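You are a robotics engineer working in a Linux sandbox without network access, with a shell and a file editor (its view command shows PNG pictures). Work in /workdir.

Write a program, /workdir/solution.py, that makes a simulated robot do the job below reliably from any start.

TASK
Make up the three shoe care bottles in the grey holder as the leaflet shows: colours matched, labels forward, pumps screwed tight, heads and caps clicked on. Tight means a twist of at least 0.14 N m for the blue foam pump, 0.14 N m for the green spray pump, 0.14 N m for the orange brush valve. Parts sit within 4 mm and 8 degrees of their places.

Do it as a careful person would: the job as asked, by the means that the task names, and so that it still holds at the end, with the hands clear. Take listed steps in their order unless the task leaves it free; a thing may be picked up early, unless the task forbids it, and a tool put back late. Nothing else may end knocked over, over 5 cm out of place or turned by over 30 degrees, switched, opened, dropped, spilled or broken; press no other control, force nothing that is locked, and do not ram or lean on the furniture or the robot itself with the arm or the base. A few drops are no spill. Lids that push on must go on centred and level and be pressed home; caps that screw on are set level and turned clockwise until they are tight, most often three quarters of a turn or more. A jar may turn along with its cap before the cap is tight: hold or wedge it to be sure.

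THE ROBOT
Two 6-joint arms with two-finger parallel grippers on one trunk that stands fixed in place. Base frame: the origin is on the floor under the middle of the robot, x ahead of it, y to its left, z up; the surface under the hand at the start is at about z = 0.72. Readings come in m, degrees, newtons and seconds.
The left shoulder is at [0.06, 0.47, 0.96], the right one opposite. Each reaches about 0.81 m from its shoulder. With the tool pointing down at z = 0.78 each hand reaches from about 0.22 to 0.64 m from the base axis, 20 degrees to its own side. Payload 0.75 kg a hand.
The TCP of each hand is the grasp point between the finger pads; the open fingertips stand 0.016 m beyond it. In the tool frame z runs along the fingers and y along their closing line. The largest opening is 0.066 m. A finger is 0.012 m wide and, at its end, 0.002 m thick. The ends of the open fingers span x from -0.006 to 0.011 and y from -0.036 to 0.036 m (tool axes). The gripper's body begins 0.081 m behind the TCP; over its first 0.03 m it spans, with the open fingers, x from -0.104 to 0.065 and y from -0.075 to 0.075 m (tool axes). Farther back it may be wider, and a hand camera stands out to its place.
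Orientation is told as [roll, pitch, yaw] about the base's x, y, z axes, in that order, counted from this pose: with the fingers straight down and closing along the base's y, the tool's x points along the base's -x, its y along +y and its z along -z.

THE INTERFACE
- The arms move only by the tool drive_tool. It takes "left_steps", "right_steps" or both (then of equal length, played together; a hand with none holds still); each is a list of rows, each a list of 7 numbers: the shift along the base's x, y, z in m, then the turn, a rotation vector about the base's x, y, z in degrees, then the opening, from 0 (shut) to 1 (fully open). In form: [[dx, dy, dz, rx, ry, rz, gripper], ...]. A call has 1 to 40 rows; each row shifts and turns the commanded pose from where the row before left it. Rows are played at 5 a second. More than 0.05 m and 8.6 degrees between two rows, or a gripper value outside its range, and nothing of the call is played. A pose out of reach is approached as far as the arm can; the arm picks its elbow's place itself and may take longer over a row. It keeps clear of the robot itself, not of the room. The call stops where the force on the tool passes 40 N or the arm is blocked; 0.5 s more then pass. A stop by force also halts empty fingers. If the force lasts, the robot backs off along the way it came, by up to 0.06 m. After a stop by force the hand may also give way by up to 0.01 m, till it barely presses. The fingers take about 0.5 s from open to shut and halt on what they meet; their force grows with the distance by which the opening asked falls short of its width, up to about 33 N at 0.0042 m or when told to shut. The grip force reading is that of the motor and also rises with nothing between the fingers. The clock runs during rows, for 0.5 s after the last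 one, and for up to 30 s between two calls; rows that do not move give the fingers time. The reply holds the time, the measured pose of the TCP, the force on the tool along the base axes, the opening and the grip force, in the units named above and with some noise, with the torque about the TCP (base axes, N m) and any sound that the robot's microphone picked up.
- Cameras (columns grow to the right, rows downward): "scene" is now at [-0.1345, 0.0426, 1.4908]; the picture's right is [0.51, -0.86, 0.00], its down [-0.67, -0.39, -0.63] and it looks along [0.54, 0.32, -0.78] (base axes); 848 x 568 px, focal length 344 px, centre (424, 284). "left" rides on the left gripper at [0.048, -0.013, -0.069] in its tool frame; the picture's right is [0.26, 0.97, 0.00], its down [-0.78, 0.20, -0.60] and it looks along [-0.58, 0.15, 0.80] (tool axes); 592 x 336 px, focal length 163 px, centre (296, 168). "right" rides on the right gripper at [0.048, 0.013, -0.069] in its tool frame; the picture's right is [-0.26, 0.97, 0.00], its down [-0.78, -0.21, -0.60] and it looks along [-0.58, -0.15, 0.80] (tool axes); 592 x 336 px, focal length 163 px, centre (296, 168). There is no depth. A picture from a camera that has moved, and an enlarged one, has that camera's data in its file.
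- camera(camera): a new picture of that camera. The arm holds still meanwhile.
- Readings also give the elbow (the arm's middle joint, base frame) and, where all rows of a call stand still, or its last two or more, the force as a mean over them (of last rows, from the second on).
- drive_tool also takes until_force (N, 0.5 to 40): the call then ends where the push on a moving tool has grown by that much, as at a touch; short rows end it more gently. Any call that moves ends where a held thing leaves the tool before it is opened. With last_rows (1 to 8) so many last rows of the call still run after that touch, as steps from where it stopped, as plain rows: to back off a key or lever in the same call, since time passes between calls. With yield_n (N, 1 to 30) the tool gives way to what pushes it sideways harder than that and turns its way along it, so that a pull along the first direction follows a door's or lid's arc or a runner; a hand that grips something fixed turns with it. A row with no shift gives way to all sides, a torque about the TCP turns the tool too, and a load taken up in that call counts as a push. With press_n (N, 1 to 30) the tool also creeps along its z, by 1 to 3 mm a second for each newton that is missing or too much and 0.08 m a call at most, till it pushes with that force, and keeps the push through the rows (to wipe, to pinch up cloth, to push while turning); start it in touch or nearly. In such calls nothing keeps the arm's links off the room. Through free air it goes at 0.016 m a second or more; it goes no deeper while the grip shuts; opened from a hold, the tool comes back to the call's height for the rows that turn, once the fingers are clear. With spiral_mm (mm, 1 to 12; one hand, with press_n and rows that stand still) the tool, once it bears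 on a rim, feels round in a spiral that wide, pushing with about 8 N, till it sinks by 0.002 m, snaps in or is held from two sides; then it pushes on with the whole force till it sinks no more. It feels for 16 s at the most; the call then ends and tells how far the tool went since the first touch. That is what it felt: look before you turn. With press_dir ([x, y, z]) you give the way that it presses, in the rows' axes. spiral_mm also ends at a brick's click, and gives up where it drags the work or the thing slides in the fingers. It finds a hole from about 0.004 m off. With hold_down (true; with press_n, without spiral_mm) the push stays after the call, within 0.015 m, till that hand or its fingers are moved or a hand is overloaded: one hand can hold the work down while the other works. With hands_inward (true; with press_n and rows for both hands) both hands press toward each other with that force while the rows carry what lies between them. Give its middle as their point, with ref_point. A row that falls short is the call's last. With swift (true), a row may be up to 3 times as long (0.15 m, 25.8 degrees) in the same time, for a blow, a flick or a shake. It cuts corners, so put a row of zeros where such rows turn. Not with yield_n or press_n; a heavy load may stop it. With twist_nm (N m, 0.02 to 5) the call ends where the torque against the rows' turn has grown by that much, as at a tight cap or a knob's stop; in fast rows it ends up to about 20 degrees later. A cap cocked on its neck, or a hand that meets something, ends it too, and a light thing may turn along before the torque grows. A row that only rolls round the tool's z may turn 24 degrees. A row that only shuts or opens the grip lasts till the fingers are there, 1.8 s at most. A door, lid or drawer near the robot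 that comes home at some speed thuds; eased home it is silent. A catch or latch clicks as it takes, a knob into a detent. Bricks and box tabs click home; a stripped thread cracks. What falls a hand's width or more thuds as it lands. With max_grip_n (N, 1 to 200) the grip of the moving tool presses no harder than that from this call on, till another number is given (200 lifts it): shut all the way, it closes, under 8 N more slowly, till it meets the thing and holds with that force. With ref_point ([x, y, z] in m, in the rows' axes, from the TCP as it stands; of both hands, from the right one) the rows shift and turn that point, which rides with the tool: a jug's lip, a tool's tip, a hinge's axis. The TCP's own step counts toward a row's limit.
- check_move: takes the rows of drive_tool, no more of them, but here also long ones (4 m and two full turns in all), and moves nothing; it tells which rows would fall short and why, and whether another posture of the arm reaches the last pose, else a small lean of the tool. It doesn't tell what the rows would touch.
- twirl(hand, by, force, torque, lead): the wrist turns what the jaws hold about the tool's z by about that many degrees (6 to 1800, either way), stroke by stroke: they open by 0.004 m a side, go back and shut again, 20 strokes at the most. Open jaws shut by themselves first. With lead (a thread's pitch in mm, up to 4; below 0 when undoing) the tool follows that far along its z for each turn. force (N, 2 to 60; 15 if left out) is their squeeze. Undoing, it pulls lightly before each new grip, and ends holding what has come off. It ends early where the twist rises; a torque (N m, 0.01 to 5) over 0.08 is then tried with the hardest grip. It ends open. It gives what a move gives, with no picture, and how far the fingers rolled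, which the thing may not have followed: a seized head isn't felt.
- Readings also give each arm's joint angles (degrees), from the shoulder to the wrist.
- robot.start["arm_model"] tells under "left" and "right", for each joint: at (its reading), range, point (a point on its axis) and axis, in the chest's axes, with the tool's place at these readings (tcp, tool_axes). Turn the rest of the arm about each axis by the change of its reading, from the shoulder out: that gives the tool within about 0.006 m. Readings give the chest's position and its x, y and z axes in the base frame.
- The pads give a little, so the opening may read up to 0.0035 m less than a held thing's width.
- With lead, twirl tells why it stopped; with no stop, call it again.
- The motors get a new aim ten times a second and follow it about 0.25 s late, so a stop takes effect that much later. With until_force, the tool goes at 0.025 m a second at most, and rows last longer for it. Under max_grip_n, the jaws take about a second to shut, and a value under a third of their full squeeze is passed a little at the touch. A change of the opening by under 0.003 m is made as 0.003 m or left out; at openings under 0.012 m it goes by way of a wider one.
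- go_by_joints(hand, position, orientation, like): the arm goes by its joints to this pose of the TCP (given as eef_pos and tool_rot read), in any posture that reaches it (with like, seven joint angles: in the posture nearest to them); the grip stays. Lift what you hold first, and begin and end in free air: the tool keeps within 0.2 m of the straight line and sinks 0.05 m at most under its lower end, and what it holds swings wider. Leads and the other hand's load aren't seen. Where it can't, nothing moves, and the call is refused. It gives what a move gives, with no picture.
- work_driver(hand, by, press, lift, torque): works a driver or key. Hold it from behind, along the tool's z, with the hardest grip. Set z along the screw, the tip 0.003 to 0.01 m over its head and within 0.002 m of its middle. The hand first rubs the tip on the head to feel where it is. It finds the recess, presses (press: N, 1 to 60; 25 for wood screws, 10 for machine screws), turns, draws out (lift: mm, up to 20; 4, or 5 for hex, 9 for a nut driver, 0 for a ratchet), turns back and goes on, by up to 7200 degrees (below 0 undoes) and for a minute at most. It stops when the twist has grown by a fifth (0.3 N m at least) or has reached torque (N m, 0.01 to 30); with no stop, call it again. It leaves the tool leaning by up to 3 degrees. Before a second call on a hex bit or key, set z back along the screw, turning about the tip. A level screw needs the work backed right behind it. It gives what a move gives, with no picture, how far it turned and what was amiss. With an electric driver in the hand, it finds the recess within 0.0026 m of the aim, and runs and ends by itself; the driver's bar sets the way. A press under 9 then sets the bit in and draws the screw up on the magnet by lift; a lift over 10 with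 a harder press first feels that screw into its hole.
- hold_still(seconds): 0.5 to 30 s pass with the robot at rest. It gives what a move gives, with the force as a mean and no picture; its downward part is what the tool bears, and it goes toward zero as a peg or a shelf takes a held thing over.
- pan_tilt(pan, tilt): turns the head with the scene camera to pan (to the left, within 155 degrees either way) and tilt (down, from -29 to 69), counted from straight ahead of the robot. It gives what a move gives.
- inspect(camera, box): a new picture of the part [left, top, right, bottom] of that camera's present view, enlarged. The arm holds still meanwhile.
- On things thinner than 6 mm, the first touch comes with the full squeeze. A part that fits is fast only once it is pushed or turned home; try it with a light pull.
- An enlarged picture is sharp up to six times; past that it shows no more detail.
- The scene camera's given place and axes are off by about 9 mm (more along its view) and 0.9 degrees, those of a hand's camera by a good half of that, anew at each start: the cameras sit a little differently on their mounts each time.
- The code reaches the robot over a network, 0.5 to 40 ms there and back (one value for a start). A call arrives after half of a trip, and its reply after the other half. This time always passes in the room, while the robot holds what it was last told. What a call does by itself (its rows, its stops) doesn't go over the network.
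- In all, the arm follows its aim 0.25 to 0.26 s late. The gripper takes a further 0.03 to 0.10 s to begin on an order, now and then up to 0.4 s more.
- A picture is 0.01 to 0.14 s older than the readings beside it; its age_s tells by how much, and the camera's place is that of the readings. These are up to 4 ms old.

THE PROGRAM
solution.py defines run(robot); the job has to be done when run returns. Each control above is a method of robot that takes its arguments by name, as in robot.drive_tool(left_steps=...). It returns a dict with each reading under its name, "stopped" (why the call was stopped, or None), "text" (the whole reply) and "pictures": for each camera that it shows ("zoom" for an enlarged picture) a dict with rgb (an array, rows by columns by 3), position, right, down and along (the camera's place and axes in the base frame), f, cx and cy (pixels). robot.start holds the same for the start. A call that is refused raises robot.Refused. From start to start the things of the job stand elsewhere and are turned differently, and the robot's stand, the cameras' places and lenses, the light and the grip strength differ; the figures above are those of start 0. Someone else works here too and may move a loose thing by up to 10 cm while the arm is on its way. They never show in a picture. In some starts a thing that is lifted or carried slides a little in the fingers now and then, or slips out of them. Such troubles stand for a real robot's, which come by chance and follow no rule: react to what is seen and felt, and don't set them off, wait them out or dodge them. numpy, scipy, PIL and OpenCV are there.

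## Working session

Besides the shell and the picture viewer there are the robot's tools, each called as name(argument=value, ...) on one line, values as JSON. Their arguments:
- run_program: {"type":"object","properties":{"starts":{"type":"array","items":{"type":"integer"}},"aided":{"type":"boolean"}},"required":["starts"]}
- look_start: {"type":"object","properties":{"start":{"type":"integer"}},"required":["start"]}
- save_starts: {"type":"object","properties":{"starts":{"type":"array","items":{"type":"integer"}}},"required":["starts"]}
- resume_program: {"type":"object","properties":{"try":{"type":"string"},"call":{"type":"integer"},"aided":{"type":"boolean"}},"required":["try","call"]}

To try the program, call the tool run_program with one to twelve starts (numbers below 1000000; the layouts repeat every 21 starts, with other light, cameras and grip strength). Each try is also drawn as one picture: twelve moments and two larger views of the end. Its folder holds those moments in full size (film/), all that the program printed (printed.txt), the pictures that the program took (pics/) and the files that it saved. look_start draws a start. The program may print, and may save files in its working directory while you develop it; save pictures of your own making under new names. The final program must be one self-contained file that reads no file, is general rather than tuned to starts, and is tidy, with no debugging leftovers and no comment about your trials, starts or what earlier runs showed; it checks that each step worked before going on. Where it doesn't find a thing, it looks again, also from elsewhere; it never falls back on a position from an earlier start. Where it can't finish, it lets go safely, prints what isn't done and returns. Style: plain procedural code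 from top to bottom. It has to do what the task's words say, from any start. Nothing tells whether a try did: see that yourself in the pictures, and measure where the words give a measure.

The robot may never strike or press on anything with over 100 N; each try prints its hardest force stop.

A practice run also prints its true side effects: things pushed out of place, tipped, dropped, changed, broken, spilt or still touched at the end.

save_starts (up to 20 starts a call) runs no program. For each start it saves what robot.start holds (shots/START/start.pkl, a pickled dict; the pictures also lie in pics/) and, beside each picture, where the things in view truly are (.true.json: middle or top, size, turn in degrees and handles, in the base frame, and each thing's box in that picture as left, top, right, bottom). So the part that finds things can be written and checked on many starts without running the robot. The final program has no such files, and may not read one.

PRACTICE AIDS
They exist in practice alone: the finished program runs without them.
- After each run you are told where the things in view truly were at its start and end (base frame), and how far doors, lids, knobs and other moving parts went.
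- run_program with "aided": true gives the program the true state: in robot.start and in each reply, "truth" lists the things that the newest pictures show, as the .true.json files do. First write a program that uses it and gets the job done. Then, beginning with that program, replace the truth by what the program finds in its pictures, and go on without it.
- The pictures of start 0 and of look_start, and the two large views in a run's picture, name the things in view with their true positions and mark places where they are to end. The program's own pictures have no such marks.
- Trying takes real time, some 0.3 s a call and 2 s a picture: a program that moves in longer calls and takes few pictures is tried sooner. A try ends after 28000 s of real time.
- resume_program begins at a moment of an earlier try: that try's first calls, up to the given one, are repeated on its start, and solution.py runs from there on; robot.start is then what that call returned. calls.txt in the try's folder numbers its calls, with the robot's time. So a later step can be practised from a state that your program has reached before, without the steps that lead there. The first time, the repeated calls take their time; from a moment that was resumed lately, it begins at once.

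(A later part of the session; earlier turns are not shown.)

```bash
cd /workdir && cat src/h_handle.py
```

```text
# ---------------------------------------------------------------- watching

def watch_places(cell, worker, part, points, tools):
    """Joint angles at which the idle hand's camera sees the points from the side, clear of the working hand at these poses."""
    arm, count, draw = other_arm(cell, worker), 8000, cell.random.uniform
    bearing, dip, distance = draw(-np.pi, np.pi, count), draw(5 * DEG, 55 * DEG, count), draw(0.2, 0.55, count)
    axes = about(2, bearing) @ about(1, np.pi / 2 + dip)
    askew = about(2, draw(-np.pi, np.pi, count)) @ about(0, draw(-0.45, 0.3, count)) @ about(1, draw(-0.3, 0.3, count))
    cameras = frame(points.mean(0) - axes[..., 2] * distance[:, None], axes @ askew)
    posts = cameras @ inverse(true_mount(arm))
    q = joints_to_reach(arm, posts)
    own = heading(points.mean(0) - (worker.tool @ true_mount(worker))[:3, 3])
    worth = (0.25 + np.abs(np.sin(bearing - own))) * np.cos(dip) / (0.25 + distance) * (1 - 0.06 * np.abs(q - arm.q).max(1))
    usable = np.flatnonzero((posture_room(arm, q) > 6 * DEG) & (posts[:, 2, 3] > 0.84) & (posts[:, 2, 2] < 0.1))
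    order = usable[np.argsort(-worth[usable])][:300]
    hand = hand_shape(worker.side, FULL_OPENING, 30)
    keep_off = obstacles(cell) + limb_bodies(worker) + [Record(pose=tool, solids=hand) for tool in [worker.tool, *tools]]
    screens = obstacles(cell, part, parent_of(cell, part)) + [hand_body(worker)] + limb_bodies(worker)
    options = []
    for k in order[hand_clearance(arm, posts[order], FULL_OPENING, keep_off, 0.8) > 0.9 * FAR][::3][:50]:
        lens = Record(**{**vars(arm.lens), "pose": cameras[k], "screens": [finger_body(posts[k], FULL_OPENING)]})
        options.append((worth[k] * clear_sight(lens, points, screens).mean() ** 2, k))
    log("watch", len(usable), *[np.array([w, int(bearing[k] / DEG), int(dip[k] / DEG), distance[k]]) for w, k in sorted(options)[::-1][:2]], "own", int(own / DEG))  #DBG
    return [q[k] for _, k in sorted(options)[::-1][:6]]


def post_watcher(cell, worker, part, points, tool):
    """Brings the idle hand to where it can watch the points while the other works its way to a pose and back."""
    arm = other_arm(cell, worker)
    for goal in watch_places(cell, worker, part, points, [tool, tool @ frame((0, 0, -BACK_OFF))]):
        if plan_path(cell, arm, goal, FULL_OPENING, persist=False) is not None:
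            travel(cell, arm, goal, FULL_OPENING, alone=False)
            refine(cell, [take_view(cell, arm)])
            return


def look_at(cell, part, worker, points=None):
    """Fits a part anew, seen from the working hand and from each other camera that has it in sight.

    Given points, the working hand's view too is enlarged, round them and the part. Returns whether
    the part shows where it is now thought to be.
    """
    shell = carry(part.pose, hull_points(part)[::3])
    framed = shell if points is None else np.vstack([points, shell])
    framed = framed.mean(0) + 1.25 * (framed - framed.mean(0))
    views = [take_view(cell, worker, None if points is None else framed)]
    for arm in (other_arm(cell, worker), None):
        near = arm is None or np.linalg.norm(arm.tool[:3, 3] - core(part)) < 0.6
        if near and clear_sight(lens_now(cell, arm), shell, obstacles(cell, part)).mean() > 0.25:
            views.append(take_view(cell, arm, framed))
    return refine(cell, views, [part]) and (part.share > 0.45 or part.expected < 20)


def look_closer(cell, part):
    """Brings a hand over a part to look at it."""
    points = carry(part.pose, hull_points(part)[::9])
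    arm, goal = viewpoint(cell, points, UP)
    travel(cell, arm, goal, FULL_OPENING)
    if not look_at(cell, part, arm, points):
        part.pose = None


def check_bench(cell):
    """Makes sure that the last views showed the parts on the table where they were."""
    for part in cell.parts:
        if flat_on_table(part) and part.expected > 60 and part.share < 0.15 and part.troubles < 2:
            part.pose, part.troubles = None, part.troubles + 1
            raise Trouble(f"the {part.name} is not where it was")


# ---------------------------------------------------------------- taking and putting down

def tool_for(arm, pose, like=None):
    """The tool pose that gives the load this pose; a round load is turned to keep the tool like another pose."""
    turns = np.arange(0, 360, 360 if arm.load.kind == "bottle" else 0.25) * DEG
    tools = pose @ frame(axes=about(2, turns)) @ inverse(arm.in_hand)
    return tools[np.einsum("nij,ij->n", tools[:, :3, :3], (arm.tool if like is None else like)[:3, :3]).argmax()]


def way_room(cell, arm, part, tools, opening):
    """How far the hand keeps from everything but the part at these poses; below 0 if it cannot reach them."""
    if posture_room(arm, joints_to_reach(arm, tools)).min() < 0:
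        return -1.0
    return hand_clearance(arm, tools, opening, obstacles(cell, part), TABLE_Z - 3 * MM, 0.15).min()


def best_opening(cell, arm, part, tools, width):
    """The opening that shares the room best between a part and what stands round it."""
    openings = np.minimum(width + np.arange(4, 21, 1.5) * MM, FULL_OPENING)
    rooms = np.array([(way_room(cell, arm, part, tools, opening),
                       1.5 * hand_clearance(arm, tools, opening, [part], 0, 0).min() - 1 * MM) for opening in openings])
    return openings[np.exp(-rooms.clip(-0.02) / (2 * MM)).sum(1).argmin()]


def check_approach(cell, plan, tools_at, opening, room):
    """Looks at the part that the hand is coming for, and makes sure that the plan still holds."""
    part = plan.part
    if not look_at(cell, part, plan.arm):
        part.pose = None
        raise Trouble(f"the {part.name} is not where it was")
    check_bench(cell)
    now = way_room(cell, plan.arm, part, tools_at(np.arange(4) * 0.015), opening)
    log("room", round(room / MM, 1), round(now / MM, 1), "opening", round(opening / MM, 1))  #DBG
    if now < min(room - (1 + part.troubles) * MM, 1.5 * MM):
        raise Trouble(f"there is less room round the {part.name} than it seemed")


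def grasp(cell, plan):
    """Closes the fingers on a part as planned."""
    arm, part = plan.arm, plan.part

    def tools_at(back):
        return part.pose @ plan.hold @ frame(np.multiply.outer(back, plan.way))

    part.failed.append(tools_at(0))
    opening = best_opening(cell, arm, part, tools_at(np.arange(4) * 0.015), plan.width)
    room = way_room(cell, arm, part, tools_at(np.arange(4) * 0.015), opening)
    travel(cell, arm, joints_to_reach(arm, tools_at(BACK_OFF)), opening)
    if not flat_on_table(part):
        post_watcher(cell, arm, part, carry(part.pose, hull_points(part)[::5]), tools_at(0))
    check_approach(cell, plan, tools_at, opening, room)
    way_back = tools_at(BACK_OFF)
    near = (22 * MM - carry(inverse(plan.hold), part.skin)[:, 2].min()).clip(0.015, 0.05)
    try:
        move_straight(cell, arm, tools_at(near))
        check_approach(cell, plan, tools_at, opening, room)
        settle(cell, arm, tools_at(near), PAD, 1.2 * MM, 0.35, 4)
        part.handled = True
        stopped = move_straight(cell, arm, tools_at(0), 0.007, free=False)
        short = np.linalg.norm(carry(arm.tool, PAD) - carry(tools_at(0), PAD))
        if stopped or short > 7 * MM or not settle(cell, arm, tools_at(0), PAD, min(1 + 0.4 * part.troubles, 2) * MM):
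            raise Trouble(f"the fingers met something at the {part.name}")
        log("at grip", tw(twist_between(tools_at(0), arm.tool)))  #DBG
        set_opening(cell, arm, 0, max_grip_n=200)
        if not plan.width - 5 * MM < arm.width < plan.width + 2.5 * MM:
            set_opening(cell, arm, opening)
            raise Trouble(f"the fingers missed the {part.name}")
    except Trouble:
        move_straight(cell, arm, way_back, free=False)
        raise
    arm.load, arm.in_hand, arm.grip_width = part, gripped(part, inverse(arm.tool) @ part.pose), arm.width


def take(cell, plan):
    """Takes a part as planned and lifts it free; a part that does not come along is let go where it was."""
    arm, part = plan.arm, plan.part
    grasp(cell, plan)
    down, lift = arm.tool, max(lift_for(part, obstacles(cell, part)), 0.04) * UP if plan.lift is None else plan.lift
    stopped = move_straight(cell, arm, shifted(down, lift), free=False)
    seen = look_at(cell, part, arm)
    log("in hand", tw(twist_between(inverse(plan.hold), arm.in_hand)), part.share, part.expected)  #DBG
    compare(cell, "lifted", [part])  #DBG
    if stopped or not (seen or arm.grip_width > THIN):
        move_straight(cell, arm, shifted(down, 2 * MM * UP), 0.007, free=False)
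        let_go(cell, arm)
        raise Trouble(f"the {part.name} did not come free")
    part.failed.pop()


def hover(cell, arm, pose, height, like, points):
    """Carries the load to a height above a pose, with the other hand watching it and the points there."""
    part = arm.load
    travel(cell, arm, joints_to_reach(arm, tool_for(arm, shifted(pose, height * UP), like)))
    post_watcher(cell, arm, part, points, tool_for(arm, pose))
    look_at(cell, part, arm, points)
    compare(cell, "hover", [part])  #DBG


def let_go(cell, arm):
    """Lets the arm's push go, opens the fingers and draws the hand back."""
    part = arm.load
    push_down(cell, arm, arm.q, 0)
    opening = best_opening(cell, arm, part, arm.tool @ frame(np.outer(np.arange(4) * 0.015, -UP)), arm.width + 1.5 * MM)
    arm.load = None
    set_opening(cell, arm, opening)
    move_straight(cell, arm, arm.tool @ frame((0, 0, -BACK_OFF)), free=False)


def push_down(cell, arm, q, force):
    """Aims the joints beyond the angles q by as much as makes the load bear straight down with a force."""
    chain = links(arm, q)
    torques = joint_loads(chain, carry(chain.tool, arm.in_hand[:3, 3]), -force * UP)
    middle, band = dead_band(arm, q)
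    aim = middle + torques / STIFFNESS + band * np.clip(torques / 0.3, -1, 1)
    return play(cell, arm, np.array([(arm.aim + aim) / 2, aim, aim, aim]))


def put_down(cell, plan):
    """Sets the load down on the table."""
    arm, part = plan.arm, plan.arm.load
    hover(cell, arm, plan.pose, 0.03, plan.tool, carry(plan.pose, hull_points(part)[::5]))
    check_bench(cell)
    move_straight(cell, arm, tool_for(arm, shifted(plan.pose, 10 * MM * UP)))
    look_at(cell, part, arm, carry(plan.pose, hull_points(part)[::5]))
    move_straight(cell, arm, tool_for(arm, shifted(plan.pose, -2.5 * MM * UP)), 0.005, free=False)
    log("put down", tw(twist_between(plan.pose, part.pose))[:3], round(angle_between(plan.pose[:3, 2], part.pose[:3, 2]) / DEG, 1))  #DBG
    let_go(cell, arm)
    part.pose = at_rest(part, part.pose)
    if not look_at(cell, part, arm):
        part.pose = None
    compare(cell, "put", [part])  #DBG


# ---------------------------------------------------------------- fitting parts
# The stages on each kind's way to its seat, in mm above it: the height at which it is lined up, how
# closely, the place on its axis that counts, the height to which it is lowered, and the one that it must pass.
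STAGES = dict(bottle=[(37, 0.7, 0, 26, 29.5), (26, None, 0, -3, 2)], pump=[(84, 2.5, -64, 68, 73), (16, 0.9, 0, 2, 8.5)],
              head=[(15, 0.7, 0, 3, 10.6)], cap=[(36, 1.8, 0, 13, 17), (11.5, 0.8, 0, -1, 6.5)])
SEATED_BELOW = dict(bottle=3.5 * MM, pump=9.5 * MM, head=11 * MM, cap=7 * MM)
MOUTH = dict(bottle=(21, 33, 46), pump=(18, -3, 21), head=(18, -28, 22), cap=(18, -8, 42))
PITCH = 3 * MM
COLLAR = GRIP_PLACES["pump"][0][1] * MM


def mouth_of(cell, part):
    """Points round the place where a part meets its seat."""
    half, low, high = MOUTH[part.kind]
    return carry(seat_of(cell, part), corners((0, 0, (low + high) / 2), (half, half, (high - low) / 2)) * MM)


def off_seat(cell, part, end=0.0):
    """How far a place on a part's axis is beside and above its place on the seat, and how far the part leans."""
    local = inverse(seat_of(cell, part)) @ part.pose
    miss = carry(local, end * UP) - end * UP
    return Record(beside=np.hypot(*miss[:2]), above=miss[2], lean=angle_between(local[:3, 2], UP), turn=heading(local[:3, 0]))


def judge(cell, part):
    """Notes from where a part is whether it rests on its seat, and whether it is fitted there."""
    off = off_seat(cell, part)
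    forward = part.kind != "bottle" or (part.oriented and abs(off.turn) < 6 * DEG)
    leeway = 2.5 if part.fastened and part.kind != "bottle" else 1
    part.seated = forward and max(off.beside / (3 * MM), off.lean / (6 * DEG)) < leeway and abs(off.above) < SEATED_BELOW[part.kind]
    part.fastened = part.seated and (part.fastened or part.kind == "bottle")
    part.fitted = part.fastened and off.above < (2.5 if part.kind == "pump" else 3.5) * MM
    part.proud = max(off.above, 0) * (part.kind == "head")


def line_up(cell, arm, above, within, end):
    """Brings the load to a height above its seat, with a place on its axis plumb over it. Returns whether it could."""
    part = arm.load
    for attempt in range(6):
        goal = tool_for(arm, seat_of(cell, part, above))
        if way_room(cell, arm, part, np.array([goal, tool_for(arm, seat_of(cell, part))]), arm.width) < -1 * MM:
            return False
        miss = twist_between(arm.tool, goal)
        if np.linalg.norm(miss[:3]) > 4 * MM or np.linalg.norm(miss[3:]) > 2 * DEG:
            move_straight(cell, arm, goal, 0.007)
        settle(cell, arm, goal, carry(arm.in_hand, end * UP), 0.7 * within, 0.3)
        seen, off = look_at(cell, part, arm, mouth_of(cell, part)), off_seat(cell, part, end)
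        log("line up", round(off.beside / MM, 2), round(off.above / MM, 1), round(off.lean / DEG, 2), seen)  #DBG
        if seen and off.beside < within * (1 + 0.15 * attempt) and off.lean < (1.8 + 0.2 * attempt) * DEG:
            return True
    return False


def lower_into_seat(cell, arm):
    """Takes the load through its stages. Returns whether it went all the way.

    A head or a cap that has gone down counts as there even unseen, since lifting it would lift the bottle.
    """
    part = arm.load
    for above, within, end, down_to, past in STAGES[part.kind]:
        if within and not line_up(cell, arm, above * MM, within * MM, end * MM):
            return False
        compare(cell, "lined", [part])  #DBG
        move_straight(cell, arm, tool_for(arm, seat_of(cell, part, down_to * MM)), 0.004, free=False)
        seen, off = look_at(cell, part, arm, mouth_of(cell, part)), off_seat(cell, part)
        log("lowered", down_to, round(off.beside / MM, 2), round(off.above / MM, 1), round(off.lean / DEG, 2), seen)  #DBG
        if not (seen or part.kind in KINDS[2:]) or off.above > past * MM or off.lean > 7 * DEG:
            return False
    return True


def press_home(cell, arm):
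    """Pushes a head or a cap down, harder and harder till it is heard to snap on, and then once more."""
    part = arm.load

    def push(force):
        level = seat_of(cell, part, np.clip(off_seat(cell, part).above, 0, SEATED_BELOW[part.kind]))
        push_down(cell, arm, joints_to_reach(arm, tool_for(arm, level)), force)
        log("press", force, round(off_seat(cell, part).beside / MM, 2), round(off_seat(cell, part).above / MM, 1), cell.snapped)  #DBG

    for force in range(4, 19, 2):
        push(force)
        if cell.snapped:
            push(min(force + 3, 10))
            return True
    return False


def plan_stroke(cell, pump):
    """The arm, and its holds on the collar 4 degrees apart, for the best clockwise stroke."""
    bodies, best = obstacles(cell, pump, parent_of(cell, pump)), Record(merit=0)
    headings = -np.arange(0, 720, 4) * DEG
    for arm, lean in itertools.product(cell.arms, np.array([0, 10, -10, 15, -15, 20, -20, 25, -25, 30, -30, 35, 40, 50]) * DEG):
        holds = tool_pose(11 * MM * UP, headings, lean) @ frame(-PAD)
        tools = frame(pump.pose[:3, 3]) @ holds
        q = joints_to_reach(arm, np.stack([tools, tools @ frame((0, 0, -BACK_OFF))]))
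        good = (posture_room(arm, q).min(0) > 4 * DEG) & np.r_[True, np.abs(np.diff(q[0], axis=0)).max(1) < 9 * DEG]
        if good.sum() * 4 > best.merit:
            good[good] = hand_clearance(arm, tools[good], COLLAR + 10 * MM, bodies) > 4 * MM
        run = max(np.split(np.arange(len(good)), np.flatnonzero(~good)), key=len)[1:]
        run = run[max(len(run) - 46, 0) // 2:][:46]
        merit = 4 * len(run) * np.cos(lean) ** 4
        if merit > best.merit:
            best = Record(merit=merit, arm=arm, holds=holds[run])
    if best.merit < 15:
        raise Trouble(f"there is no room to turn the {pump.name}")
    return best


def wring(cell, arm, pump, path):
    """Turns on step by step, and tells whether the collar resists with well over the twist that is asked."""
    twists = []
    for q in path:
        play(cell, arm, np.tile(led_aims(arm, q[None])[0], (3, 1)))
        twists.append((arm.torque + np.cross(arm.tool[:3, 3] - core(pump), arm.force))[2])
        if np.sum(np.array(twists) > 0.24) > 1:
            break
    log("wring", np.array(twists))  #DBG
    return np.sum(np.array(twists) > 0.19) > 1


def screw_tight(cell, pump):
    """Turns a pump that rests on its bottle, stroke by stroke, till it is down and tight."""
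    stroke = plan_stroke(cell, pump)
    arm, resisted, turned = stroke.arm, False, 0.0
    log("STROKE", arm.name, len(stroke.holds) * 4, round(stroke.merit))  #DBG
    start = frame(pump.pose[:3, 3]) @ stroke.holds[0] @ frame((0, 0, -BACK_OFF))
    travel(cell, arm, joints_to_reach(arm, start), COLLAR + 10 * MM)
    look_at(cell, pump, arm)
    rest = np.clip(off_seat(cell, pump).above, 0, 2 * PITCH)
    move_straight(cell, arm, frame(seat_of(cell, pump, rest)[:3, 3]) @ stroke.holds[0], free=False)
    for _ in range(30):
        pump.pose = seat_of(cell, pump, max(rest - PITCH * turned / 360, 0))
        tools = frame(pump.pose[:3, 3]) @ stroke.holds
        settle(cell, arm, tools[0], PAD, 1.1 * MM, 0.5)
        set_opening(cell, arm, 0, max_grip_n=28)
        gripping = abs(arm.width - COLLAR) < 4 * MM
        path = joints_to_reach(arm, shifted(tools, np.outer(np.linspace(0, -1.2 * MM, len(tools)), UP)))
        doubt = gripping and (resisted or turned > 800)
        tight = doubt and wring(cell, arm, pump, path[1:7])
        if gripping and not tight:
            aims = led_aims(arm, path[min(7 if doubt else 1, len(path) - 1):])[0]
            resisted = play(cell, arm, np.vstack([aims, aims[-1], aims[-1]]), twist_nm=0.2) is not None
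        reached = np.abs(path - arm.q).sum(1).argmin()
        turned += 4 * reached
        log("stroke", 4 * reached, turned, resisted, tight, round(arm.width / MM, 1))  #DBG
        set_opening(cell, arm, COLLAR + 10 * MM)
        if tight or not gripping or turned > 1500:
            break
        follow(cell, arm, joints_to_reach(arm, np.vstack([tools[reached::-2], tools[:1]])))
    move_straight(cell, arm, arm.tool @ frame((0, 0, -BACK_OFF)), free=False)
    seen = look_at(cell, pump, arm, mouth_of(cell, pump))
    log("screwed", seen, round(off_seat(cell, pump).above / MM, 1))  #DBG
    compare(cell, "screwed", [pump])  #DBG
    pump.fastened = tight
    if seen:
        judge(cell, pump)
    if not pump.fitted:
        raise Trouble(f"the {pump.name} did not screw down tight")


def leave_on_seat(cell, arm):
    """Lets go of a part that is on its seat, and looks whether it sits."""
    part = arm.load
    above = np.clip(off_seat(cell, part).above, 0, SEATED_BELOW[part.kind])
    let_go(cell, arm)
    part.pose = seat_of(cell, part, above)
    seen = look_at(cell, part, arm, mouth_of(cell, part))
    off = off_seat(cell, part); log("SEATED", part.name, seen, round(part.share, 2), round(off.beside / MM, 2), round(off.above / MM, 1), round(off.lean / DEG, 2))  #DBG
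    compare(cell, "placed", [part])  #DBG
    if seen:
        judge(cell, part)
    if not seen or not (part.seated if part.kind == "pump" else part.fitted):
        raise Trouble(f"the {part.name} does not sit right")


def fit_part(cell, plan):
    """Puts the load on its seat, and presses it on if it snaps."""
    arm, part = plan.arm, plan.part
    part.failed.append(plan.tool)
    hover(cell, arm, seat_of(cell, part), RISE[part.kind], plan.tool, mouth_of(cell, part))
    checkpoint(cell, "hover " + part.name)  #DBG
    cell.snapped = False
    for attempt in itertools.count():
        if lower_into_seat(cell, arm):
            break
        move_straight(cell, arm, shifted(arm.tool, max(RISE[part.kind] - off_seat(cell, part).above, 0.005) * UP), free=False)
        if not look_at(cell, part, arm, mouth_of(cell, part)) or attempt == 3:
            raise Trouble(f"the {part.name} would not go home")
    part.fastened = part.kind in KINDS[2:] and press_home(cell, arm)
    leave_on_seat(cell, arm)


def press_again(cell, part):
    """Presses on a head or a cap that rests on its seat. One that takes the hardest push in silence is on already."""
    plan = plan_press(cell, part)
    grasp(cell, plan)
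    cell.snapped = False
    press_home(cell, plan.arm)
    part.fastened = True
    leave_on_seat(cell, plan.arm)
```

```bash
cd /workdir && cat src/f_plan.py
```

```text
# ---------------------------------------------------------------- clearance

PAD = np.array([3.2, 0, 12]) * MM
FAR = 20 * MM
GAP = 3.5 * MM
BACK_OFF = 0.065

# The robot keeps its hands from behind and below this edge, a little off its own deck.
DECK_FRONT, DECK_TOP = 0.19, 0.835

# What else stands at the bench, in the holder's axes (mm): cloth, tray, tin, tub, the dryer with its
# handle and plug, and the things along the walls.
BENCH = [((54, -104, 0), (300, 152, 3.5)), ((-160, 276, 0), (34, 474, 23)), ((152, -250, 0), (232, -170, 27)),
         ((105, 190, 0), (280, 315, 64)), ((55, -800, 10), (420, -303, 330)), ((85, -800, 320), (420, -290, 600)),
         ((22, -334, 57), (55, -321, 71)), ((22, -334, 189), (55, -321, 203)), ((108, -303, 0), (160, -282, 45)),
         ((55, 345, 0), (240, 490, 45)), ((260, -290, 0), (500, 520, 240)), ((-200, 490, 0), (500, 800, 110))]
BENCH_DRUMS = [(102, -180, (0, 26, 38)), (22, -327.3, (57, 203, 6.5))]


def bench(holder):
    bodies = [thing("bench", pose=holder.pose, solids=[block(low, high)]) for low, high in BENCH]
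    return bodies + [thing("bench", pose=holder.pose @ frame((x * MM, y * MM, 0)), solids=[drum(*size)])
                     for x, y, size in BENCH_DRUMS]


def skin(solids, spacing):
    """Points spread over the faces of some solids, and twice as closely along their edges."""
    points = []
    for piece in solids:
        hull = ConvexHull(piece.points)
        for triangle, normal, others in zip(piece.points[hull.simplices], hull.equations[:, :3], hull.neighbors):
            count = int(4 * np.linalg.norm(np.ptp(triangle, axis=0)) / spacing) + 1
            shares = np.array([(i, j, count - i - j) for i in range(count + 1) for j in range(count + 1 - i)])
            on_edge = np.any((shares == 0) & (hull.equations[others, :3] @ normal < 0.9), axis=1)
            points.append(np.c_[shares / count @ triangle, np.where(np.any(shares == count, axis=1), 0, 2 - on_edge)])
    points = np.vstack(points)
    points = points[np.argsort(points[:, 3], kind="stable")]
    cells = np.round(points[:, :3] / spacing * np.where(points[:, 3:] < 2, 2, 1))
    return points[np.unique(np.c_[cells, points[:, 3] < 2], axis=0, return_index=True)[1], :3]


def hand_skin(side):
    """Points on a shut hand, how each moves as it opens, and the margin that each is to keep."""
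    end, knuckle, *rest = hand_shape(side, 0)[2:]
    finger = np.vstack([end.points, skin([end], 7 * MM), skin([knuckle], 11 * MM)])
    rest = np.vstack([skin(rest[:3], 15 * MM), skin(rest[3:4], 11 * MM), skin(rest[4:], 25 * MM)])
    points = np.vstack([finger, finger * (1, -1, 1), rest])
    slide = np.outer(np.repeat([0.5, -0.5, 0], [len(finger), len(finger), len(rest)]), (0, 1, 0))
    outermost = np.unique(np.vstack([piece.points for piece in hand_shape(side, 0.045)]), axis=0)
    return Record(points=points, slide=slide, outermost=outermost, margins=np.interp(points[:, 2], (-0.15, -0.07, 0.016), (4 * MM, 2.5 * MM, 0.3 * MM)))


def obstacles(cell, *but):
    return [body for body in placed(cell) + cell.bench if body not in but]


def clearance(points, bodies, margins=0.0, floor=TABLE_Z):
    """For each set of points, how far it keeps from the table and the bodies, up to FAR."""
    flat = points.reshape(-1, 3)
    least = flat[:, 2] - floor
    reach = FAR + np.max(margins)
    if len(flat):
        columns = flat.T.copy()
        low, high = columns.min(1), columns.max(1)
    for body in bodies if len(flat) else []:
        extent = carry(body.pose, hull_points(body))
        start, end = extent.min(0) - reach, extent.max(0) + reach
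        if np.any(start > high) or np.any(end < low):
            continue
        near = np.flatnonzero((columns[2] < end[2]) & (columns[1] > start[1]) & (columns[1] < end[1]))
        near = near[(columns[0, near] > start[0]) & (columns[0, near] < end[0])]
        local = carry(inverse(body.pose), flat[near])
        for piece in body.solids:
            least[near] = np.minimum(least[near], (piece.planes[:, :3] @ local.T + piece.planes[:, 3:]).max(0))
    return np.minimum((least.reshape(points.shape[:-1]) - margins).min(-1), FAR)


def hand_clearance(arm, tools, openings, bodies, floor=TABLE_Z, caution=1.0):
    openings, hand = np.broadcast_to(openings, len(tools)), arm.skin
    return np.concatenate([clearance(carry(tools[k:k + 100], hand.points + openings[k:k + 100, None, None] * hand.slide),
                                     bodies, caution * hand.margins, floor) for k in range(0, len(tools) or 1, 100)])


def snag(part, shifts, bodies):
    """How far the shifts would drive a part into the bodies, beyond what it touches already."""
    points = carry(part.pose, part.skin)
    depths = np.zeros(len(shifts))
    for body in bodies:
        rooms = clearance(points + np.vstack([np.zeros(3), shifts])[:, None], [body], floor=0)
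        depths = np.maximum(depths, min(rooms[0], 0) - rooms[1:])
    return depths


def posture_room(arm, q):
    """How far the joints are from their stops, the hand's cameras from the forearm, and the hand from the deck (as an angle)."""
    chain = links(arm, q)
    cameras = carry(chain.tool, np.array([(-111, 0, -130), (-74, 0, -145), (66, 0, -95)]) * MM) - chain.places[..., 3:4, :]
    outermost = carry(chain.tool, arm.skin.outermost)
    off_deck = np.maximum(outermost[..., 0] - DECK_FRONT, outermost[..., 2] - DECK_TOP).min(-1)
    return np.minimum.reduce([joint_room(q), angle_between(cameras, -chain.axes[..., 3:4, :]).min(-1) - 22 * DEG, off_deck * DEG / (2 * MM)])


# ---------------------------------------------------------------- choosing grips
# A hold is the tool's pose in a part's own axes. A part that cannot go straight to its seat is
# put down at a free spot on the table and taken afresh from there.

SEAT_HEIGHT = dict(bottle=5.7 * MM, pump=89 * MM, head=28.3 * MM, cap=18.3 * MM)
PARENT = dict(pump="bottle", head="pump", cap="pump")
RISE = dict(bottle=0.05, pump=0.09, head=0.03, cap=0.045)
RELAY_COST = 2.5

# The angles from upright at which a part may be put down, the best first.
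SET_DOWN_TILTS = dict(bottle=[0], pump=[90, 70, 110, 45, 135], head=[0, 90, 25, 115, 180], cap=[0, 90, 20, 115, 180])

# Where the pads may take a part: height on its axis and width (mm), cost, and whether it can be fitted so.
GRIP_PLACES = dict(bottle=[(56, 42, 0, True), (72, 42, 0.6, True)],
                   pump=[(9.5, 35.2, 0, True), (-10, 12.8, 1.5, False), (-32, 4.4, 3, False)],
                   head=[(9, 20.6, 0, True)], cap=[(26, 34.4, 0, True)])

# Where it may be pinched in a tight place: range of heights and width (mm), the angle by which the
# closing line is turned towards the axis, how much more or less that may be, and the room (mm) forfeited.
PINCH_PLACES = dict(bottle=[(92, 98, 23.4, 0, 3, 0)], head=[(5, 15, 20.6, 0, 25, 0)], cap=[(14, 36, 34.4, 0, 25, 0)],
                    pump=[(3, 15, 35.2, 0, 15, 0), (-12, -5, 12.8, 0, 15, 0.5), (-48, -25, 4.4, 0, 15, 1),
                          (-57, -48, 4.4, 0, 15, 2.5), (13, 13, 26, 90, 10, 1.2), (31, 37, 6, 0, 15, 1.5)])


def part_named(cell, kind, colour):
    return next(part for part in cell.parts if (part.kind, part.colour) == (kind, colour))


def parent_of(cell, part):
    return part_named(cell, PARENT[part.kind], part.colour) if part.kind in PARENT else cell.holder


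def seat_of(cell, part, above=0.0):
    """Where a part is to end, or a height above that."""
    parent = parent_of(cell, part)
    base = parent.pose if parent.fitted or parent is cell.holder else seat_of(cell, parent)
    across = 0.075 * (1 - COLOURS.index(part.colour)) if part.kind == "bottle" else 0
    return base @ frame((0, across, SEAT_HEIGHT[part.kind] + above))


def fixtures(cell):
    return [body for body in obstacles(cell) if body.fitted or not body.colour]


def stacks_to_come(cell, part):
    """Stand-ins for what will be in the holder by the time that this part is fitted."""
    kinds = KINDS[:KINDS.index(part.kind) + 1]
    return [Record(pose=seat_of(cell, other), solids=other.solids) for other in cell.parts
            if other.kind in kinds and other is not part and not other.fitted]


def grips_of(part, arm):
    """The usual holds on a part, by grip and by the headings round it that are alike."""
    faces, turns = (range(0, 360, 90), [0]) if part.kind == "bottle" else ([0], range(0, 360, 15))
    rows = [(height * MM, width * MM, cost + 0.8 * (lean < 0), fits, lean * DEG, face * DEG)
            for height, width, cost, fits in GRIP_PLACES[part.kind] for lean in range(-140, 141, 10) for face in faces]
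    height, width, cost, fits, lean, face = map(np.array, zip(*rows))
    holds = tool_pose(np.outer(height, UP)[:, None], face[:, None] + np.array(turns) * DEG, lean[:, None]) @ frame(-PAD)
    keep = hand_clearance(arm, holds[:, 0], width + 2 * GAP, [thing(part.kind, part.colour, frame())], -1) > 1.5 * MM
    return Record(holds=holds[keep], width=width[keep], cost=cost[keep], fits=fits[keep])


def gripped(part, in_hand):
    """A part's pose in the hand, once the closing fingers have centred it and turned it square."""
    axis, height = in_hand[:3, 2], carry(inverse(in_hand), PAD)[2]
    lengthwise = abs(axis[1]) > 0.7
    centre = carry(in_hand, UP * (13 * MM if lengthwise else height))
    square = swing(axis, axis * ((0, 1, 0) if lengthwise else (1, 0, 1)))
    if part.kind == "bottle" and height < 87 * MM:
        face = square @ in_hand[:3, np.abs(in_hand[1, :2]).argmin()]
        square = swing(face, face * (1, 0, 1)) @ square
    return motion(np.r_[0, -centre[1], 0, turn_vector(square)], centre) @ in_hand


def hold_costs(arm, grips, pose, rise, bodies=None, wanted=True):
    """What it costs to come in, take a part at this pose and lift it (or the reverse), by grip and heading.

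    Without bodies only the arm's reach counts.
    """
    tools = pose @ grips.holds
    q = joints_to_reach(arm, np.stack([tools, tools @ frame((0, 0, -BACK_OFF)), shifted(tools, rise * UP)]))
    room = np.where(np.abs(q - q[0]).max((0, -1)) < 40 * DEG, posture_room(arm, q).min(0), -1)
    slope = np.abs(tools[..., 2, 1])
    costs = 1.5 * np.exp(-room.clip(0) / (6 * DEG)) + 0.8 * (1 + tools[..., 2, 2]) + 3 * slope ** 2 + grips.cost[:, None]
    alive = np.nonzero((room > 2.5 * DEG) & (tools[..., 2, 2] < 0.1) & (slope < 0.75) & np.reshape(wanted, (-1, 1)))
    least = np.full(len(alive[0]), FAR)
    for back, lift in ((0, 0), (1, 0), (0.25, 0), (0.6, 0), (0, 0.3), (0, 1)) if bodies is not None else ():
        moved = shifted(tools[alive] @ frame((0, 0, -back * BACK_OFF)), lift * rise * UP)
        openings = grips.width[alive[0]] + (0 if lift else 2 * GAP)
        least = np.minimum(least, hand_clearance(arm, moved, openings, bodies, TABLE_Z - 1.5 * MM) - 3 * MM * back)
        alive, least = tuple(index[least > 0] for index in alive), least[least > 0]
    result = np.full(costs.shape, np.inf)
    result[alive] = costs[alive] + 2.5 * np.exp(-least / (2.5 * MM))
    return result


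def lift_for(part, bodies):
    """How far a part has to be lifted to come free; 0 if something is over it."""
    heights = np.arange(1, 11) * 0.01
    free = (clearance(carry(part.pose, part.skin) + np.outer(heights, UP)[:, None], bodies) > 0) & (heights > 0.035)
    count = free.argmax() + 1 if free.any() else 4
    return heights[count - 1] if snag(part, np.outer(heights[:count], UP), bodies).max() < 3 * MM else 0


def pick_costs(cell, part, bodies):
    """The costs of the usual holds on a part where it lies; holds like those that failed cost more."""
    lift = lift_for(part, bodies)
    costs = np.array([hold_costs(arm, part.grips, part.pose, lift, bodies, lift > 0) for arm in cell.arms])
    return costs + 2.0 * likeness(part.pose @ part.grips.holds, part.failed)


def likeness(tools, others):
    """For each tool pose, roughly how many of the others are like it."""
    return sum(np.exp(-np.sum(((tools - other)[..., :3, :] * (3, 3, 3, 70)) ** 2, axis=(-1, -2))) for other in others)


def best_hold(cell, grips, start, end, pose):
    """The plan with the cheapest arm and grip that serve at both ends, given the hold costs there."""
    total = start.min(2) + end.min(2)
    arm, grip = np.unravel_index(total.argmin(), total.shape)
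    return Record(cost=total[arm, grip], arm=cell.arms[arm], hold=grips.holds[grip, start[arm, grip].argmin()],
                  width=grips.width[grip], way=-UP, lift=None, final=False,
                  pose=pose, tool=pose @ grips.holds[grip, end[arm, grip].argmin()])


def free_spots(cell, part, bodies, tilt):
    """Poses on the open table in which a part could be put down, by spot and turn, and a cost for each."""
    spots = carry(cell.holder.pose, np.mgrid[-0.175:0:0.025, -0.46:0.25:0.025, 0:1].reshape(3, -1).T)
    axes = about(2, np.arange(0, 360, 30 if tilt % 180 else 15 if part.kind == "bottle" else 360) * DEG) @ about(1, tilt * DEG)
    centre = part.solids[0].middle
    poses = frame(spots[:, None] + ((centre - hull_points(part)) @ axes[0, 2]).max() * UP - axes @ centre, axes)
    room = clearance(spots[:, None] + np.vstack([ring(0.008, 0.04, 16), ring(0.008, 0.02, 8)]), bodies, floor=0)[:, None]
    tail = carry(poses, np.outer((0.6, 1), UP) * hull_points(part)[:, 2].min())
    tail[..., 2] = TABLE_Z + 0.0175
    clear = (room > -8 * MM) & (clearance(tail, bodies, floor=0) > 12 * MM)
    return poses, np.where(clear, 1 - room / FAR, np.inf)


def plan_relay(cell, part, grips, start, end, bodies, best):
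    """A plan, if there is a better one than the best so far, that takes a part to a free spot.

    start has the costs of the grips where the part lies, end those of its usual grips at its seat.
    """
    for rank, tilt in enumerate(SET_DOWN_TILTS[part.kind]):
        if best.cost > 20 or not rank:
            poses, costs = free_spots(cell, part, bodies, tilt)
            best = best_spot(cell, part, grips, start, end, bodies, best, poses, costs + 1.5 * rank)
    return best


def best_spot(cell, part, grips, start, end, bodies, best, poses, costs):
    """Tries the most promising of some set-down poses, and returns the better of their plans and the best so far."""
    spots = poses[:, 0, :3, 3]
    distances = np.array([np.linalg.norm(spots[:, :2] - arm.shoulder[:2], axis=1) for arm in cell.arms])
    strain = (np.maximum(distances - 0.48, 0) / 0.1) ** 2 + (np.maximum(0.27 - distances, 0) / 0.04) ** 2
    merit = costs.min(1) + 0.5 * np.linalg.norm(spots - core(part), axis=1)
    merit += sum((strain + np.minimum(each.min((1, 2)), 50)[:, None]).min(0) for each in (start, end))
    options = []
    for _ in range(6):
        spot = merit.argmin()
        merit[np.linalg.norm(spots - spots[spot], axis=1) < 0.06] = np.inf
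        options += [(poses[spot, k], costs[spot, k]) for k in np.flatnonzero(np.isfinite(costs[spot]))]

    def by_way_of(pose, cost, around):
        stages = (grips, pose, start), (part.grips, at_rest(part, pose), end)
        down, up = (np.array([hold_costs(arm, these, there, 0.04, around, np.isfinite(each).any(1))
                              for arm, each in zip(cell.arms, other_end)]) for these, there, other_end in stages)
        plan = best_hold(cell, grips, start, down, pose)
        plan.cost += cost + RELAY_COST + min(best_hold(cell, part.grips, up, end, pose).cost, 20)
        return plan

    bounds = [by_way_of(*option, None).cost for option in options]
    for tried, k in enumerate(np.argsort(bounds)[:24]):
        if bounds[k] + 0.7 < best.cost and (tried < 8 or best.cost > 20):
            best = min(best, by_way_of(*options[k], bodies), key=lambda plan: plan.cost)
    return best


def seat_costs(cell, part, bodies):
    seat = seat_of(cell, part)
    costs = np.array([hold_costs(arm, part.grips, seat, RISE[part.kind], bodies, part.grips.fits) for arm in cell.arms])
    return costs + 2.0 * likeness(seat @ part.grips.holds, part.failed)


def plan_move(cell, part, bodies, due, keep_clear):
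    """How to take a part by a usual grip, to its seat if it is due and else to a free spot."""
    start, best = pick_costs(cell, part, bodies), Record(cost=np.inf)
    if not np.isfinite(start).any():
        return best
    to_come = stacks_to_come(cell, part)
    end = seat_costs(cell, part, bodies if due else fixtures(cell) + to_come)
    if due:
        best = best_hold(cell, part.grips, start, end, seat_of(cell, part))
        best.final = True
        if best.cost < RELAY_COST + start.min() + end.min() + 1.5 or not np.isfinite(end).any():
            return best
    return plan_relay(cell, part, part.grips, start, end, obstacles(cell, part) + to_come + keep_clear, best)


def pinches(place, genes):
    """The holds, openings and ways out that rows of numbers from 0 to 1 stand for, and a toll for odd ones."""
    low, high, width, across, most_skew, forfeit = place
    spread = 2 * genes.T - 1
    height, skew, lean = low + genes[:, 0] * (high - low), spread[1] * most_skew, spread[2] * (45 if across else 180)
    pads = PAD + np.c_[2.7 * spread[3], 0 * skew, 2.3 * spread[4]] * MM
    holds = frame(np.outer(height * MM, UP), about(2, spread[5] * 2 * np.pi) @ about(0, (across + skew) * DEG))
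    holds = holds @ tool_pose(12.5 * MM * UP * bool(across), np.pi * (spread[9] > 0), lean * DEG) @ frame(-pads)
    ways = unit(np.c_[spread[6], 0.4 * spread[7], -np.ones(len(genes))])
    toll = forfeit + 0.6 * spread[1] ** 2 + 0.25 * (spread[3] ** 2 + spread[4] ** 2) + 0.2 * (spread[6] ** 2 + spread[7] ** 2)
    return holds, (width / np.cos(skew * DEG) + 3 + 12 * genes[:, 8]) * MM, ways, toll * MM


def pinch_merits(arm, part, place, genes, bodies, to_beat):
    """How much room each pinch has on its way in and out, less its tolls."""
    holds, openings, ways, toll = pinches(place, genes)
    tools = part.pose @ holds
    outs = np.einsum("nij,nj->ni", tools[:, :3, :3], ways)
    q = joints_to_reach(arm, np.stack([tools, shifted(tools, outs * BACK_OFF)]))
    reach = np.where(np.abs(q[1] - q[0]).max(1) < 40 * DEG, posture_room(arm, q).min(0), -1)
    room = np.where((reach > 1.5 * DEG) & (outs[:, 2] > 0.2) & (tools[:, 2, 2] < 0.1), 7 * MM, -1.0)
    toll = toll + 2 * MM * np.exp(-reach.clip(0) / (2 * DEG)) + 1.5 * MM * likeness(tools, part.failed)
    for back in (0, 0.065, 0.015, 0.03, 0.006, 0.046):
        k = np.flatnonzero(room - toll > to_beat)
        moved = shifted(tools[k], outs[k] * back)
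        room[k] = np.minimum(room[k], hand_clearance(arm, moved, openings[k], bodies, TABLE_Z - 3 * MM, 0.15) - 0.03 * back)
        if back < 0.04:
            room[k] = np.minimum(room[k], 2 * hand_clearance(arm, moved, openings[k], [part], 0, 0) - 2 * MM)
    k = np.flatnonzero(room - toll > to_beat)
    depths = snag(part, np.vstack([outs[k] * back for back in (0.015, 0.035, 0.065)]), bodies).reshape(3, -1).max(0)
    return room - toll - np.bincount(k, 2 * np.maximum(depths - 0.7 * MM, 0), len(room))


def best_pinch(cell, part, bodies):
    """Breeds pinches, for each arm and each place on a part, and returns the one with the most room."""
    best = Record(merit=-1.0)
    near = [body for body in bodies if np.linalg.norm(np.clip(core(part), *np.percentile(
        carry(body.pose, hull_points(body)), (0, 100), axis=0)) - core(part)) < 0.3]
    for place, arm in itertools.product(PINCH_PLACES[part.kind], cell.arms):
        if best.merit > (6 - place[5]) * MM:
            continue
        genes = cell.random.uniform(size=(5000, 10))
        merits = pinch_merits(arm, part, place, genes, near, -0.02)
        for scale in 0.24 * 0.86 ** np.arange(18):
            order = np.argsort(-merits)[:25]
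            if merits[order[0]] < max(best.merit, -0.004) - 0.08 * scale:
                break
            young = np.repeat(genes[order], 12, axis=0)
            young = np.clip(young + cell.random.normal(size=young.shape) * scale * (1, 1, 0.17, 1, 1, 0.13, 1, 1, 1, 0.3), 0, 1)
            genes = np.vstack([genes[order], young])
            merits = np.r_[merits[order], pinch_merits(arm, part, place, young, near, max(merits[order[-1]], -0.02))]
        if merits.max() > best.merit:
            holds, _, ways, _ = pinches(place, genes[merits.argmax(), None])
            best = Record(merit=merits.max(), arm=arm, hold=holds[0], way=ways[0], width=place[2] * MM)
    return best


def plan_set_down(cell, part, arm, in_hand, width, keep_clear=()):
    """How to take a part, held like this, to a free spot."""
    holds = frame(axes=about(2, np.arange(0, 360, 360 if part.kind == "bottle" else 15) * DEG)) @ inverse(in_hand)
    grips = Record(holds=holds[None], width=np.array([width]), cost=np.zeros(1))
    start = np.array([np.full((1, len(holds)), 0 if each is arm else np.inf) for each in cell.arms])
    to_come = stacks_to_come(cell, part)
    end = seat_costs(cell, part, fixtures(cell) + to_come)
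    return plan_relay(cell, part, grips, start, end, obstacles(cell, part) + to_come + list(keep_clear), Record(cost=np.inf))


def plan_pinch(cell, part, pinch, keep_clear):
    """How to draw a part out of a tight place by a pinch, and take it to a free spot."""
    plan = plan_set_down(cell, part, pinch.arm, gripped(part, inverse(pinch.hold)), pinch.width, keep_clear)
    plan.hold, plan.way, plan.lift = pinch.hold, pinch.way, (part.pose @ pinch.hold)[:3, :3] @ pinch.way * BACK_OFF
    return plan


def swept_hands(part, plan):
    """The hand at the places where a plan needs room, as bodies."""
    solids = hand_shape(plan.arm.side, plan.width + 2 * GAP, 4)
    tools = [part.pose @ plan.hold @ frame(plan.way * back) for back in (0, 0.03, BACK_OFF)]
    tools += [plan.tool @ frame((0, 0, -back)) for back in (0, 0.03, BACK_OFF)] if getattr(plan, "final", False) else []
    lifted = [Record(pose=shifted(part.pose, height * UP), solids=part.solids) for height in (0.01, 0.025)]
    return [Record(pose=tool, solids=solids) for tool in tools] + lifted


def plan_for(cell, part, due, waiting=(), keep_clear=()):
    """The next move towards taking a part, as a plan: its own, or that of a loose part in its way. None if there is none."""
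    bodies, fixed, keep_clear = obstacles(cell, part), fixtures(cell), list(keep_clear)
    plan = plan_move(cell, part, bodies, due, keep_clear)
    plan.part = part
    if plan.cost < 12:
        return plan

    def clear_for(wish):
        swept = swept_hands(part, wish)
        rooms = {other: clearance(carry(other.pose, other.skin)[None], swept, floor=0)[0]
                 for other in bodies if other not in fixed and other not in waiting}
        for other in sorted(rooms, key=rooms.get) if len(waiting) < 2 else []:
            move = rooms[other] < 2 * MM and plan_for(cell, other, False, [*waiting, part], keep_clear + swept)
            if move:
                return move

    wish = plan_move(cell, part, fixed, due, keep_clear)
    move = wish.cost < min(plan.cost - 2, 20) and clear_for(wish)
    if move or plan.cost < 20:
        return move or plan
    pinch, wish = best_pinch(cell, part, bodies), None
    if pinch.merit < 4 * MM:
        wish = best_pinch(cell, part, fixed)
        move = wish.merit > pinch.merit + 1 * MM and clear_for(wish)
    log("PINCH", part.name, round(pinch.merit / MM, 1), wish and round(wish.merit / MM, 1))  #DBG
    if not move and pinch.merit > -(3 + min(part.troubles, 4)) * MM:
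        plan = min(plan, plan_pinch(cell, part, pinch, keep_clear), key=lambda each: each.cost)
        plan.part = part
    return move or (plan if np.isfinite(plan.cost) else None)


def plan_press(cell, part):
    """How to take hold of a head or a cap that rests on its seat, to press it on."""
    costs = seat_costs(cell, part, obstacles(cell, part))
    plan = best_hold(cell, part.grips, costs, costs, part.pose)
    if not np.isfinite(plan.cost):
        raise Trouble("there is no way to take the " + part.name)
    plan.part = part
    return plan


def hemmed_in(cell, part):
    """Whether a part lies over the holder, or would be hard to take once the holder fills."""
    to_come = stacks_to_come(cell, part)
    room = clearance(carry(part.pose, part.skin)[None], to_come, 0.1, 0)[0] + 0.1
    if room < 8 * MM or room > 0.11:
        return room < 8 * MM
    now, later = (pick_costs(cell, part, fixtures(cell) + more).min() for more in ([], to_come))
    return later > now + 1.5 or (later > 4 and room < 0.07)


def next_move(cell):
    """The part to move next and its plan, if any: parts that the bottles would hem in first, then the leaflet's steps in order."""
    loose = [part for part in cell.parts if not part.fitted]
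    due = [part for part in loose if part.kind == loose[0].kind]
    early = [part for part in loose if part not in due and part.troubles < 4 and hemmed_in(cell, part)]
    for part in early + sorted(due, key=lambda part: part.troubles):
        plan = plan_for(cell, part, part in due)
        if plan:
            return plan.part, plan
    return min(due, key=lambda part: part.troubles), None


# ---------------------------------------------------------------- choosing paths

def raised(arm, q, angle):
    """The joints with the hand lifted from the shoulder, and still pointing the same way."""
    tool, stiff = links(arm, q).tool, q - angle * (np.arange(6) == 1)
    lifted = joints_for(arm, frame(links(arm, stiff).places[3] + tool[:3, 2] * HAND_LENGTH, tool[:3, :3]))
    return np.clip(lifted, JOINT_LOW, JOINT_HIGH) if np.abs(lifted - q).max() < 50 * DEG else stiff


def through(arm, nodes, fine):
    """Joint angles along straight lines through the nodes: close enough to check, or spaced as rows."""
    nodes = np.array(nodes)
    marks = np.r_[0, np.cumsum(np.abs(np.diff(nodes, axis=0) * (1, 1.4, 1, 0.45, 0.6, 0.3)).max(1) + 1e-6)]
    pace = (2.4 if arm.load is not None else 3.4) * DEG
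    shares = np.linspace(0, 1, int(marks[-1] / DEG) + 2) if fine else eased(int(marks[-1] / pace) + 3)
    path = np.array([np.interp(shares * marks[-1], marks, joint) for joint in nodes.T]).T
    if arm.load is not None and arm.load.kind == "bottle" and arm.load.pose[2, 2] > 0.9:
        path[:-1] = keep_upright(arm, path[:-1])
    return path


def keep_upright(arm, path):
    """The path with the hand turned about the wrist so that its load stands plumb."""
    tools = true_tool(arm, path)
    tilts = Rotation.from_rotvec(np.cross((tools @ arm.in_hand)[:, :3, 2], UP)).as_matrix()
    return joints_to_reach(arm, frame(carry(tools, (0, 0, -HAND_LENGTH)), tilts @ tools[:, :3, :3]) @ frame((0, 0, HAND_LENGTH)))


def path_rooms(arm, path, opening, bodies):
    """The clearance of hand, load and forearm at each point of a path, and how far the hand has come there."""
    chain, tools = links(arm, path + arm.state[ZEROS]), true_tool(arm, path)
    forearm = np.linspace(chain.places[:, 2], chain.places[:, 3], 8, axis=1)
    rooms = np.minimum(hand_clearance(arm, tools, opening, bodies), clearance(forearm, bodies, 0.04))
    if arm.load is not None:
        rooms = np.minimum(rooms, clearance(carry(tools @ arm.in_hand, arm.load.skin), bodies))
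    steps = np.linalg.norm(np.diff(tools[:, :3, 3], axis=0), axis=1) + 0.1 * np.abs(np.diff(path, axis=0)).max(1)
    return rooms, np.r_[0, np.cumsum(steps)]


def ways_out(arm, q, opening, bodies):
    """Short lists of nodes that lead from q into the open, the roomiest first."""
    tool, ways = links(arm, q).tool, []
    sideways = about(2, np.arange(8) * np.pi / 4)[:, :, 0]
    for direction in [-tool[:3, 2], UP, *sideways, *unit(sideways + UP)]:
        for length in (0.03, 0.08):
            node = joints_for(arm, shifted(tool, direction * length))
            if np.abs(node - q).max() < 40 * DEG and posture_room(arm, node) > 0:
                rooms, gone = path_rooms(arm, through(arm, [q, node], True), opening, bodies)
                ways.append((rooms[-1] + 3 * min(rooms.min() - rooms[0], 0) + 0.002 * direction[2], node))
    ways.sort(key=lambda way: -way[0])
    return [[node, raised(arm, node, angle * DEG)] for _, node in ways[:3] for angle in (8, 22)]


def plan_path(cell, arm, goal, opening, persist=True):
    """A clear path of joint angles to the goal, which keeps a held bottle upright. None if there is none."""
    other = other_arm(cell, arm)
    bodies = obstacles(cell, arm.load) + [hand_body(other, 20)] + limb_bodies(other)
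    angles = (19, 30) if any(part.pose is None for part in cell.parts) else (0, 5, 11, 19, 30)
    pairs = sorted(itertools.product(angles, repeat=2), key=lambda pair: max(pair) + sum(pair))

    def routes():
        for first, last in pairs:
            yield [raised(arm, arm.q, first * DEG), raised(arm, goal, last * DEG)]
        if persist:
            outs, ins = ([[raised(arm, q, 15 * DEG)]] + ways_out(arm, q, opening, bodies) for q in (arm.q, goal))
            for between in ([], [rest_joints(arm)]):
                yield from (out + between + back[::-1] for out in outs for back in ins)

    best, best_merit = None, -2 * MM
    for route in routes():
        path, fine = (through(arm, [arm.q, *route, goal], each) for each in (False, True))
        posture = posture_room(arm, fine)
        if np.abs(np.diff(np.vstack([arm.q, path]), axis=0)).max() > 25 * DEG or posture.min() < min(posture[0], posture[-1], 0) - DEG:
            continue
        rooms, gone = path_rooms(arm, fine, opening, bodies)
        wanted = np.minimum(0.9 * FAR, np.minimum(rooms[0] + 0.15 * gone, rooms[-1] + 0.15 * (gone[-1] - gone))) - 1 * MM
        if np.all(rooms >= wanted):
            return path
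        merit = (rooms - np.minimum(wanted, 3 * MM)).min() + 0.05 * (rooms - wanted).min()
        best, best_merit = (path, merit) if merit > best_merit else (best, best_merit)
    return best if persist else None


def rest_joints(arm):
    return joints_for(arm, tool_pose((0.28, 0.5 * arm.side, 1.03)))
```

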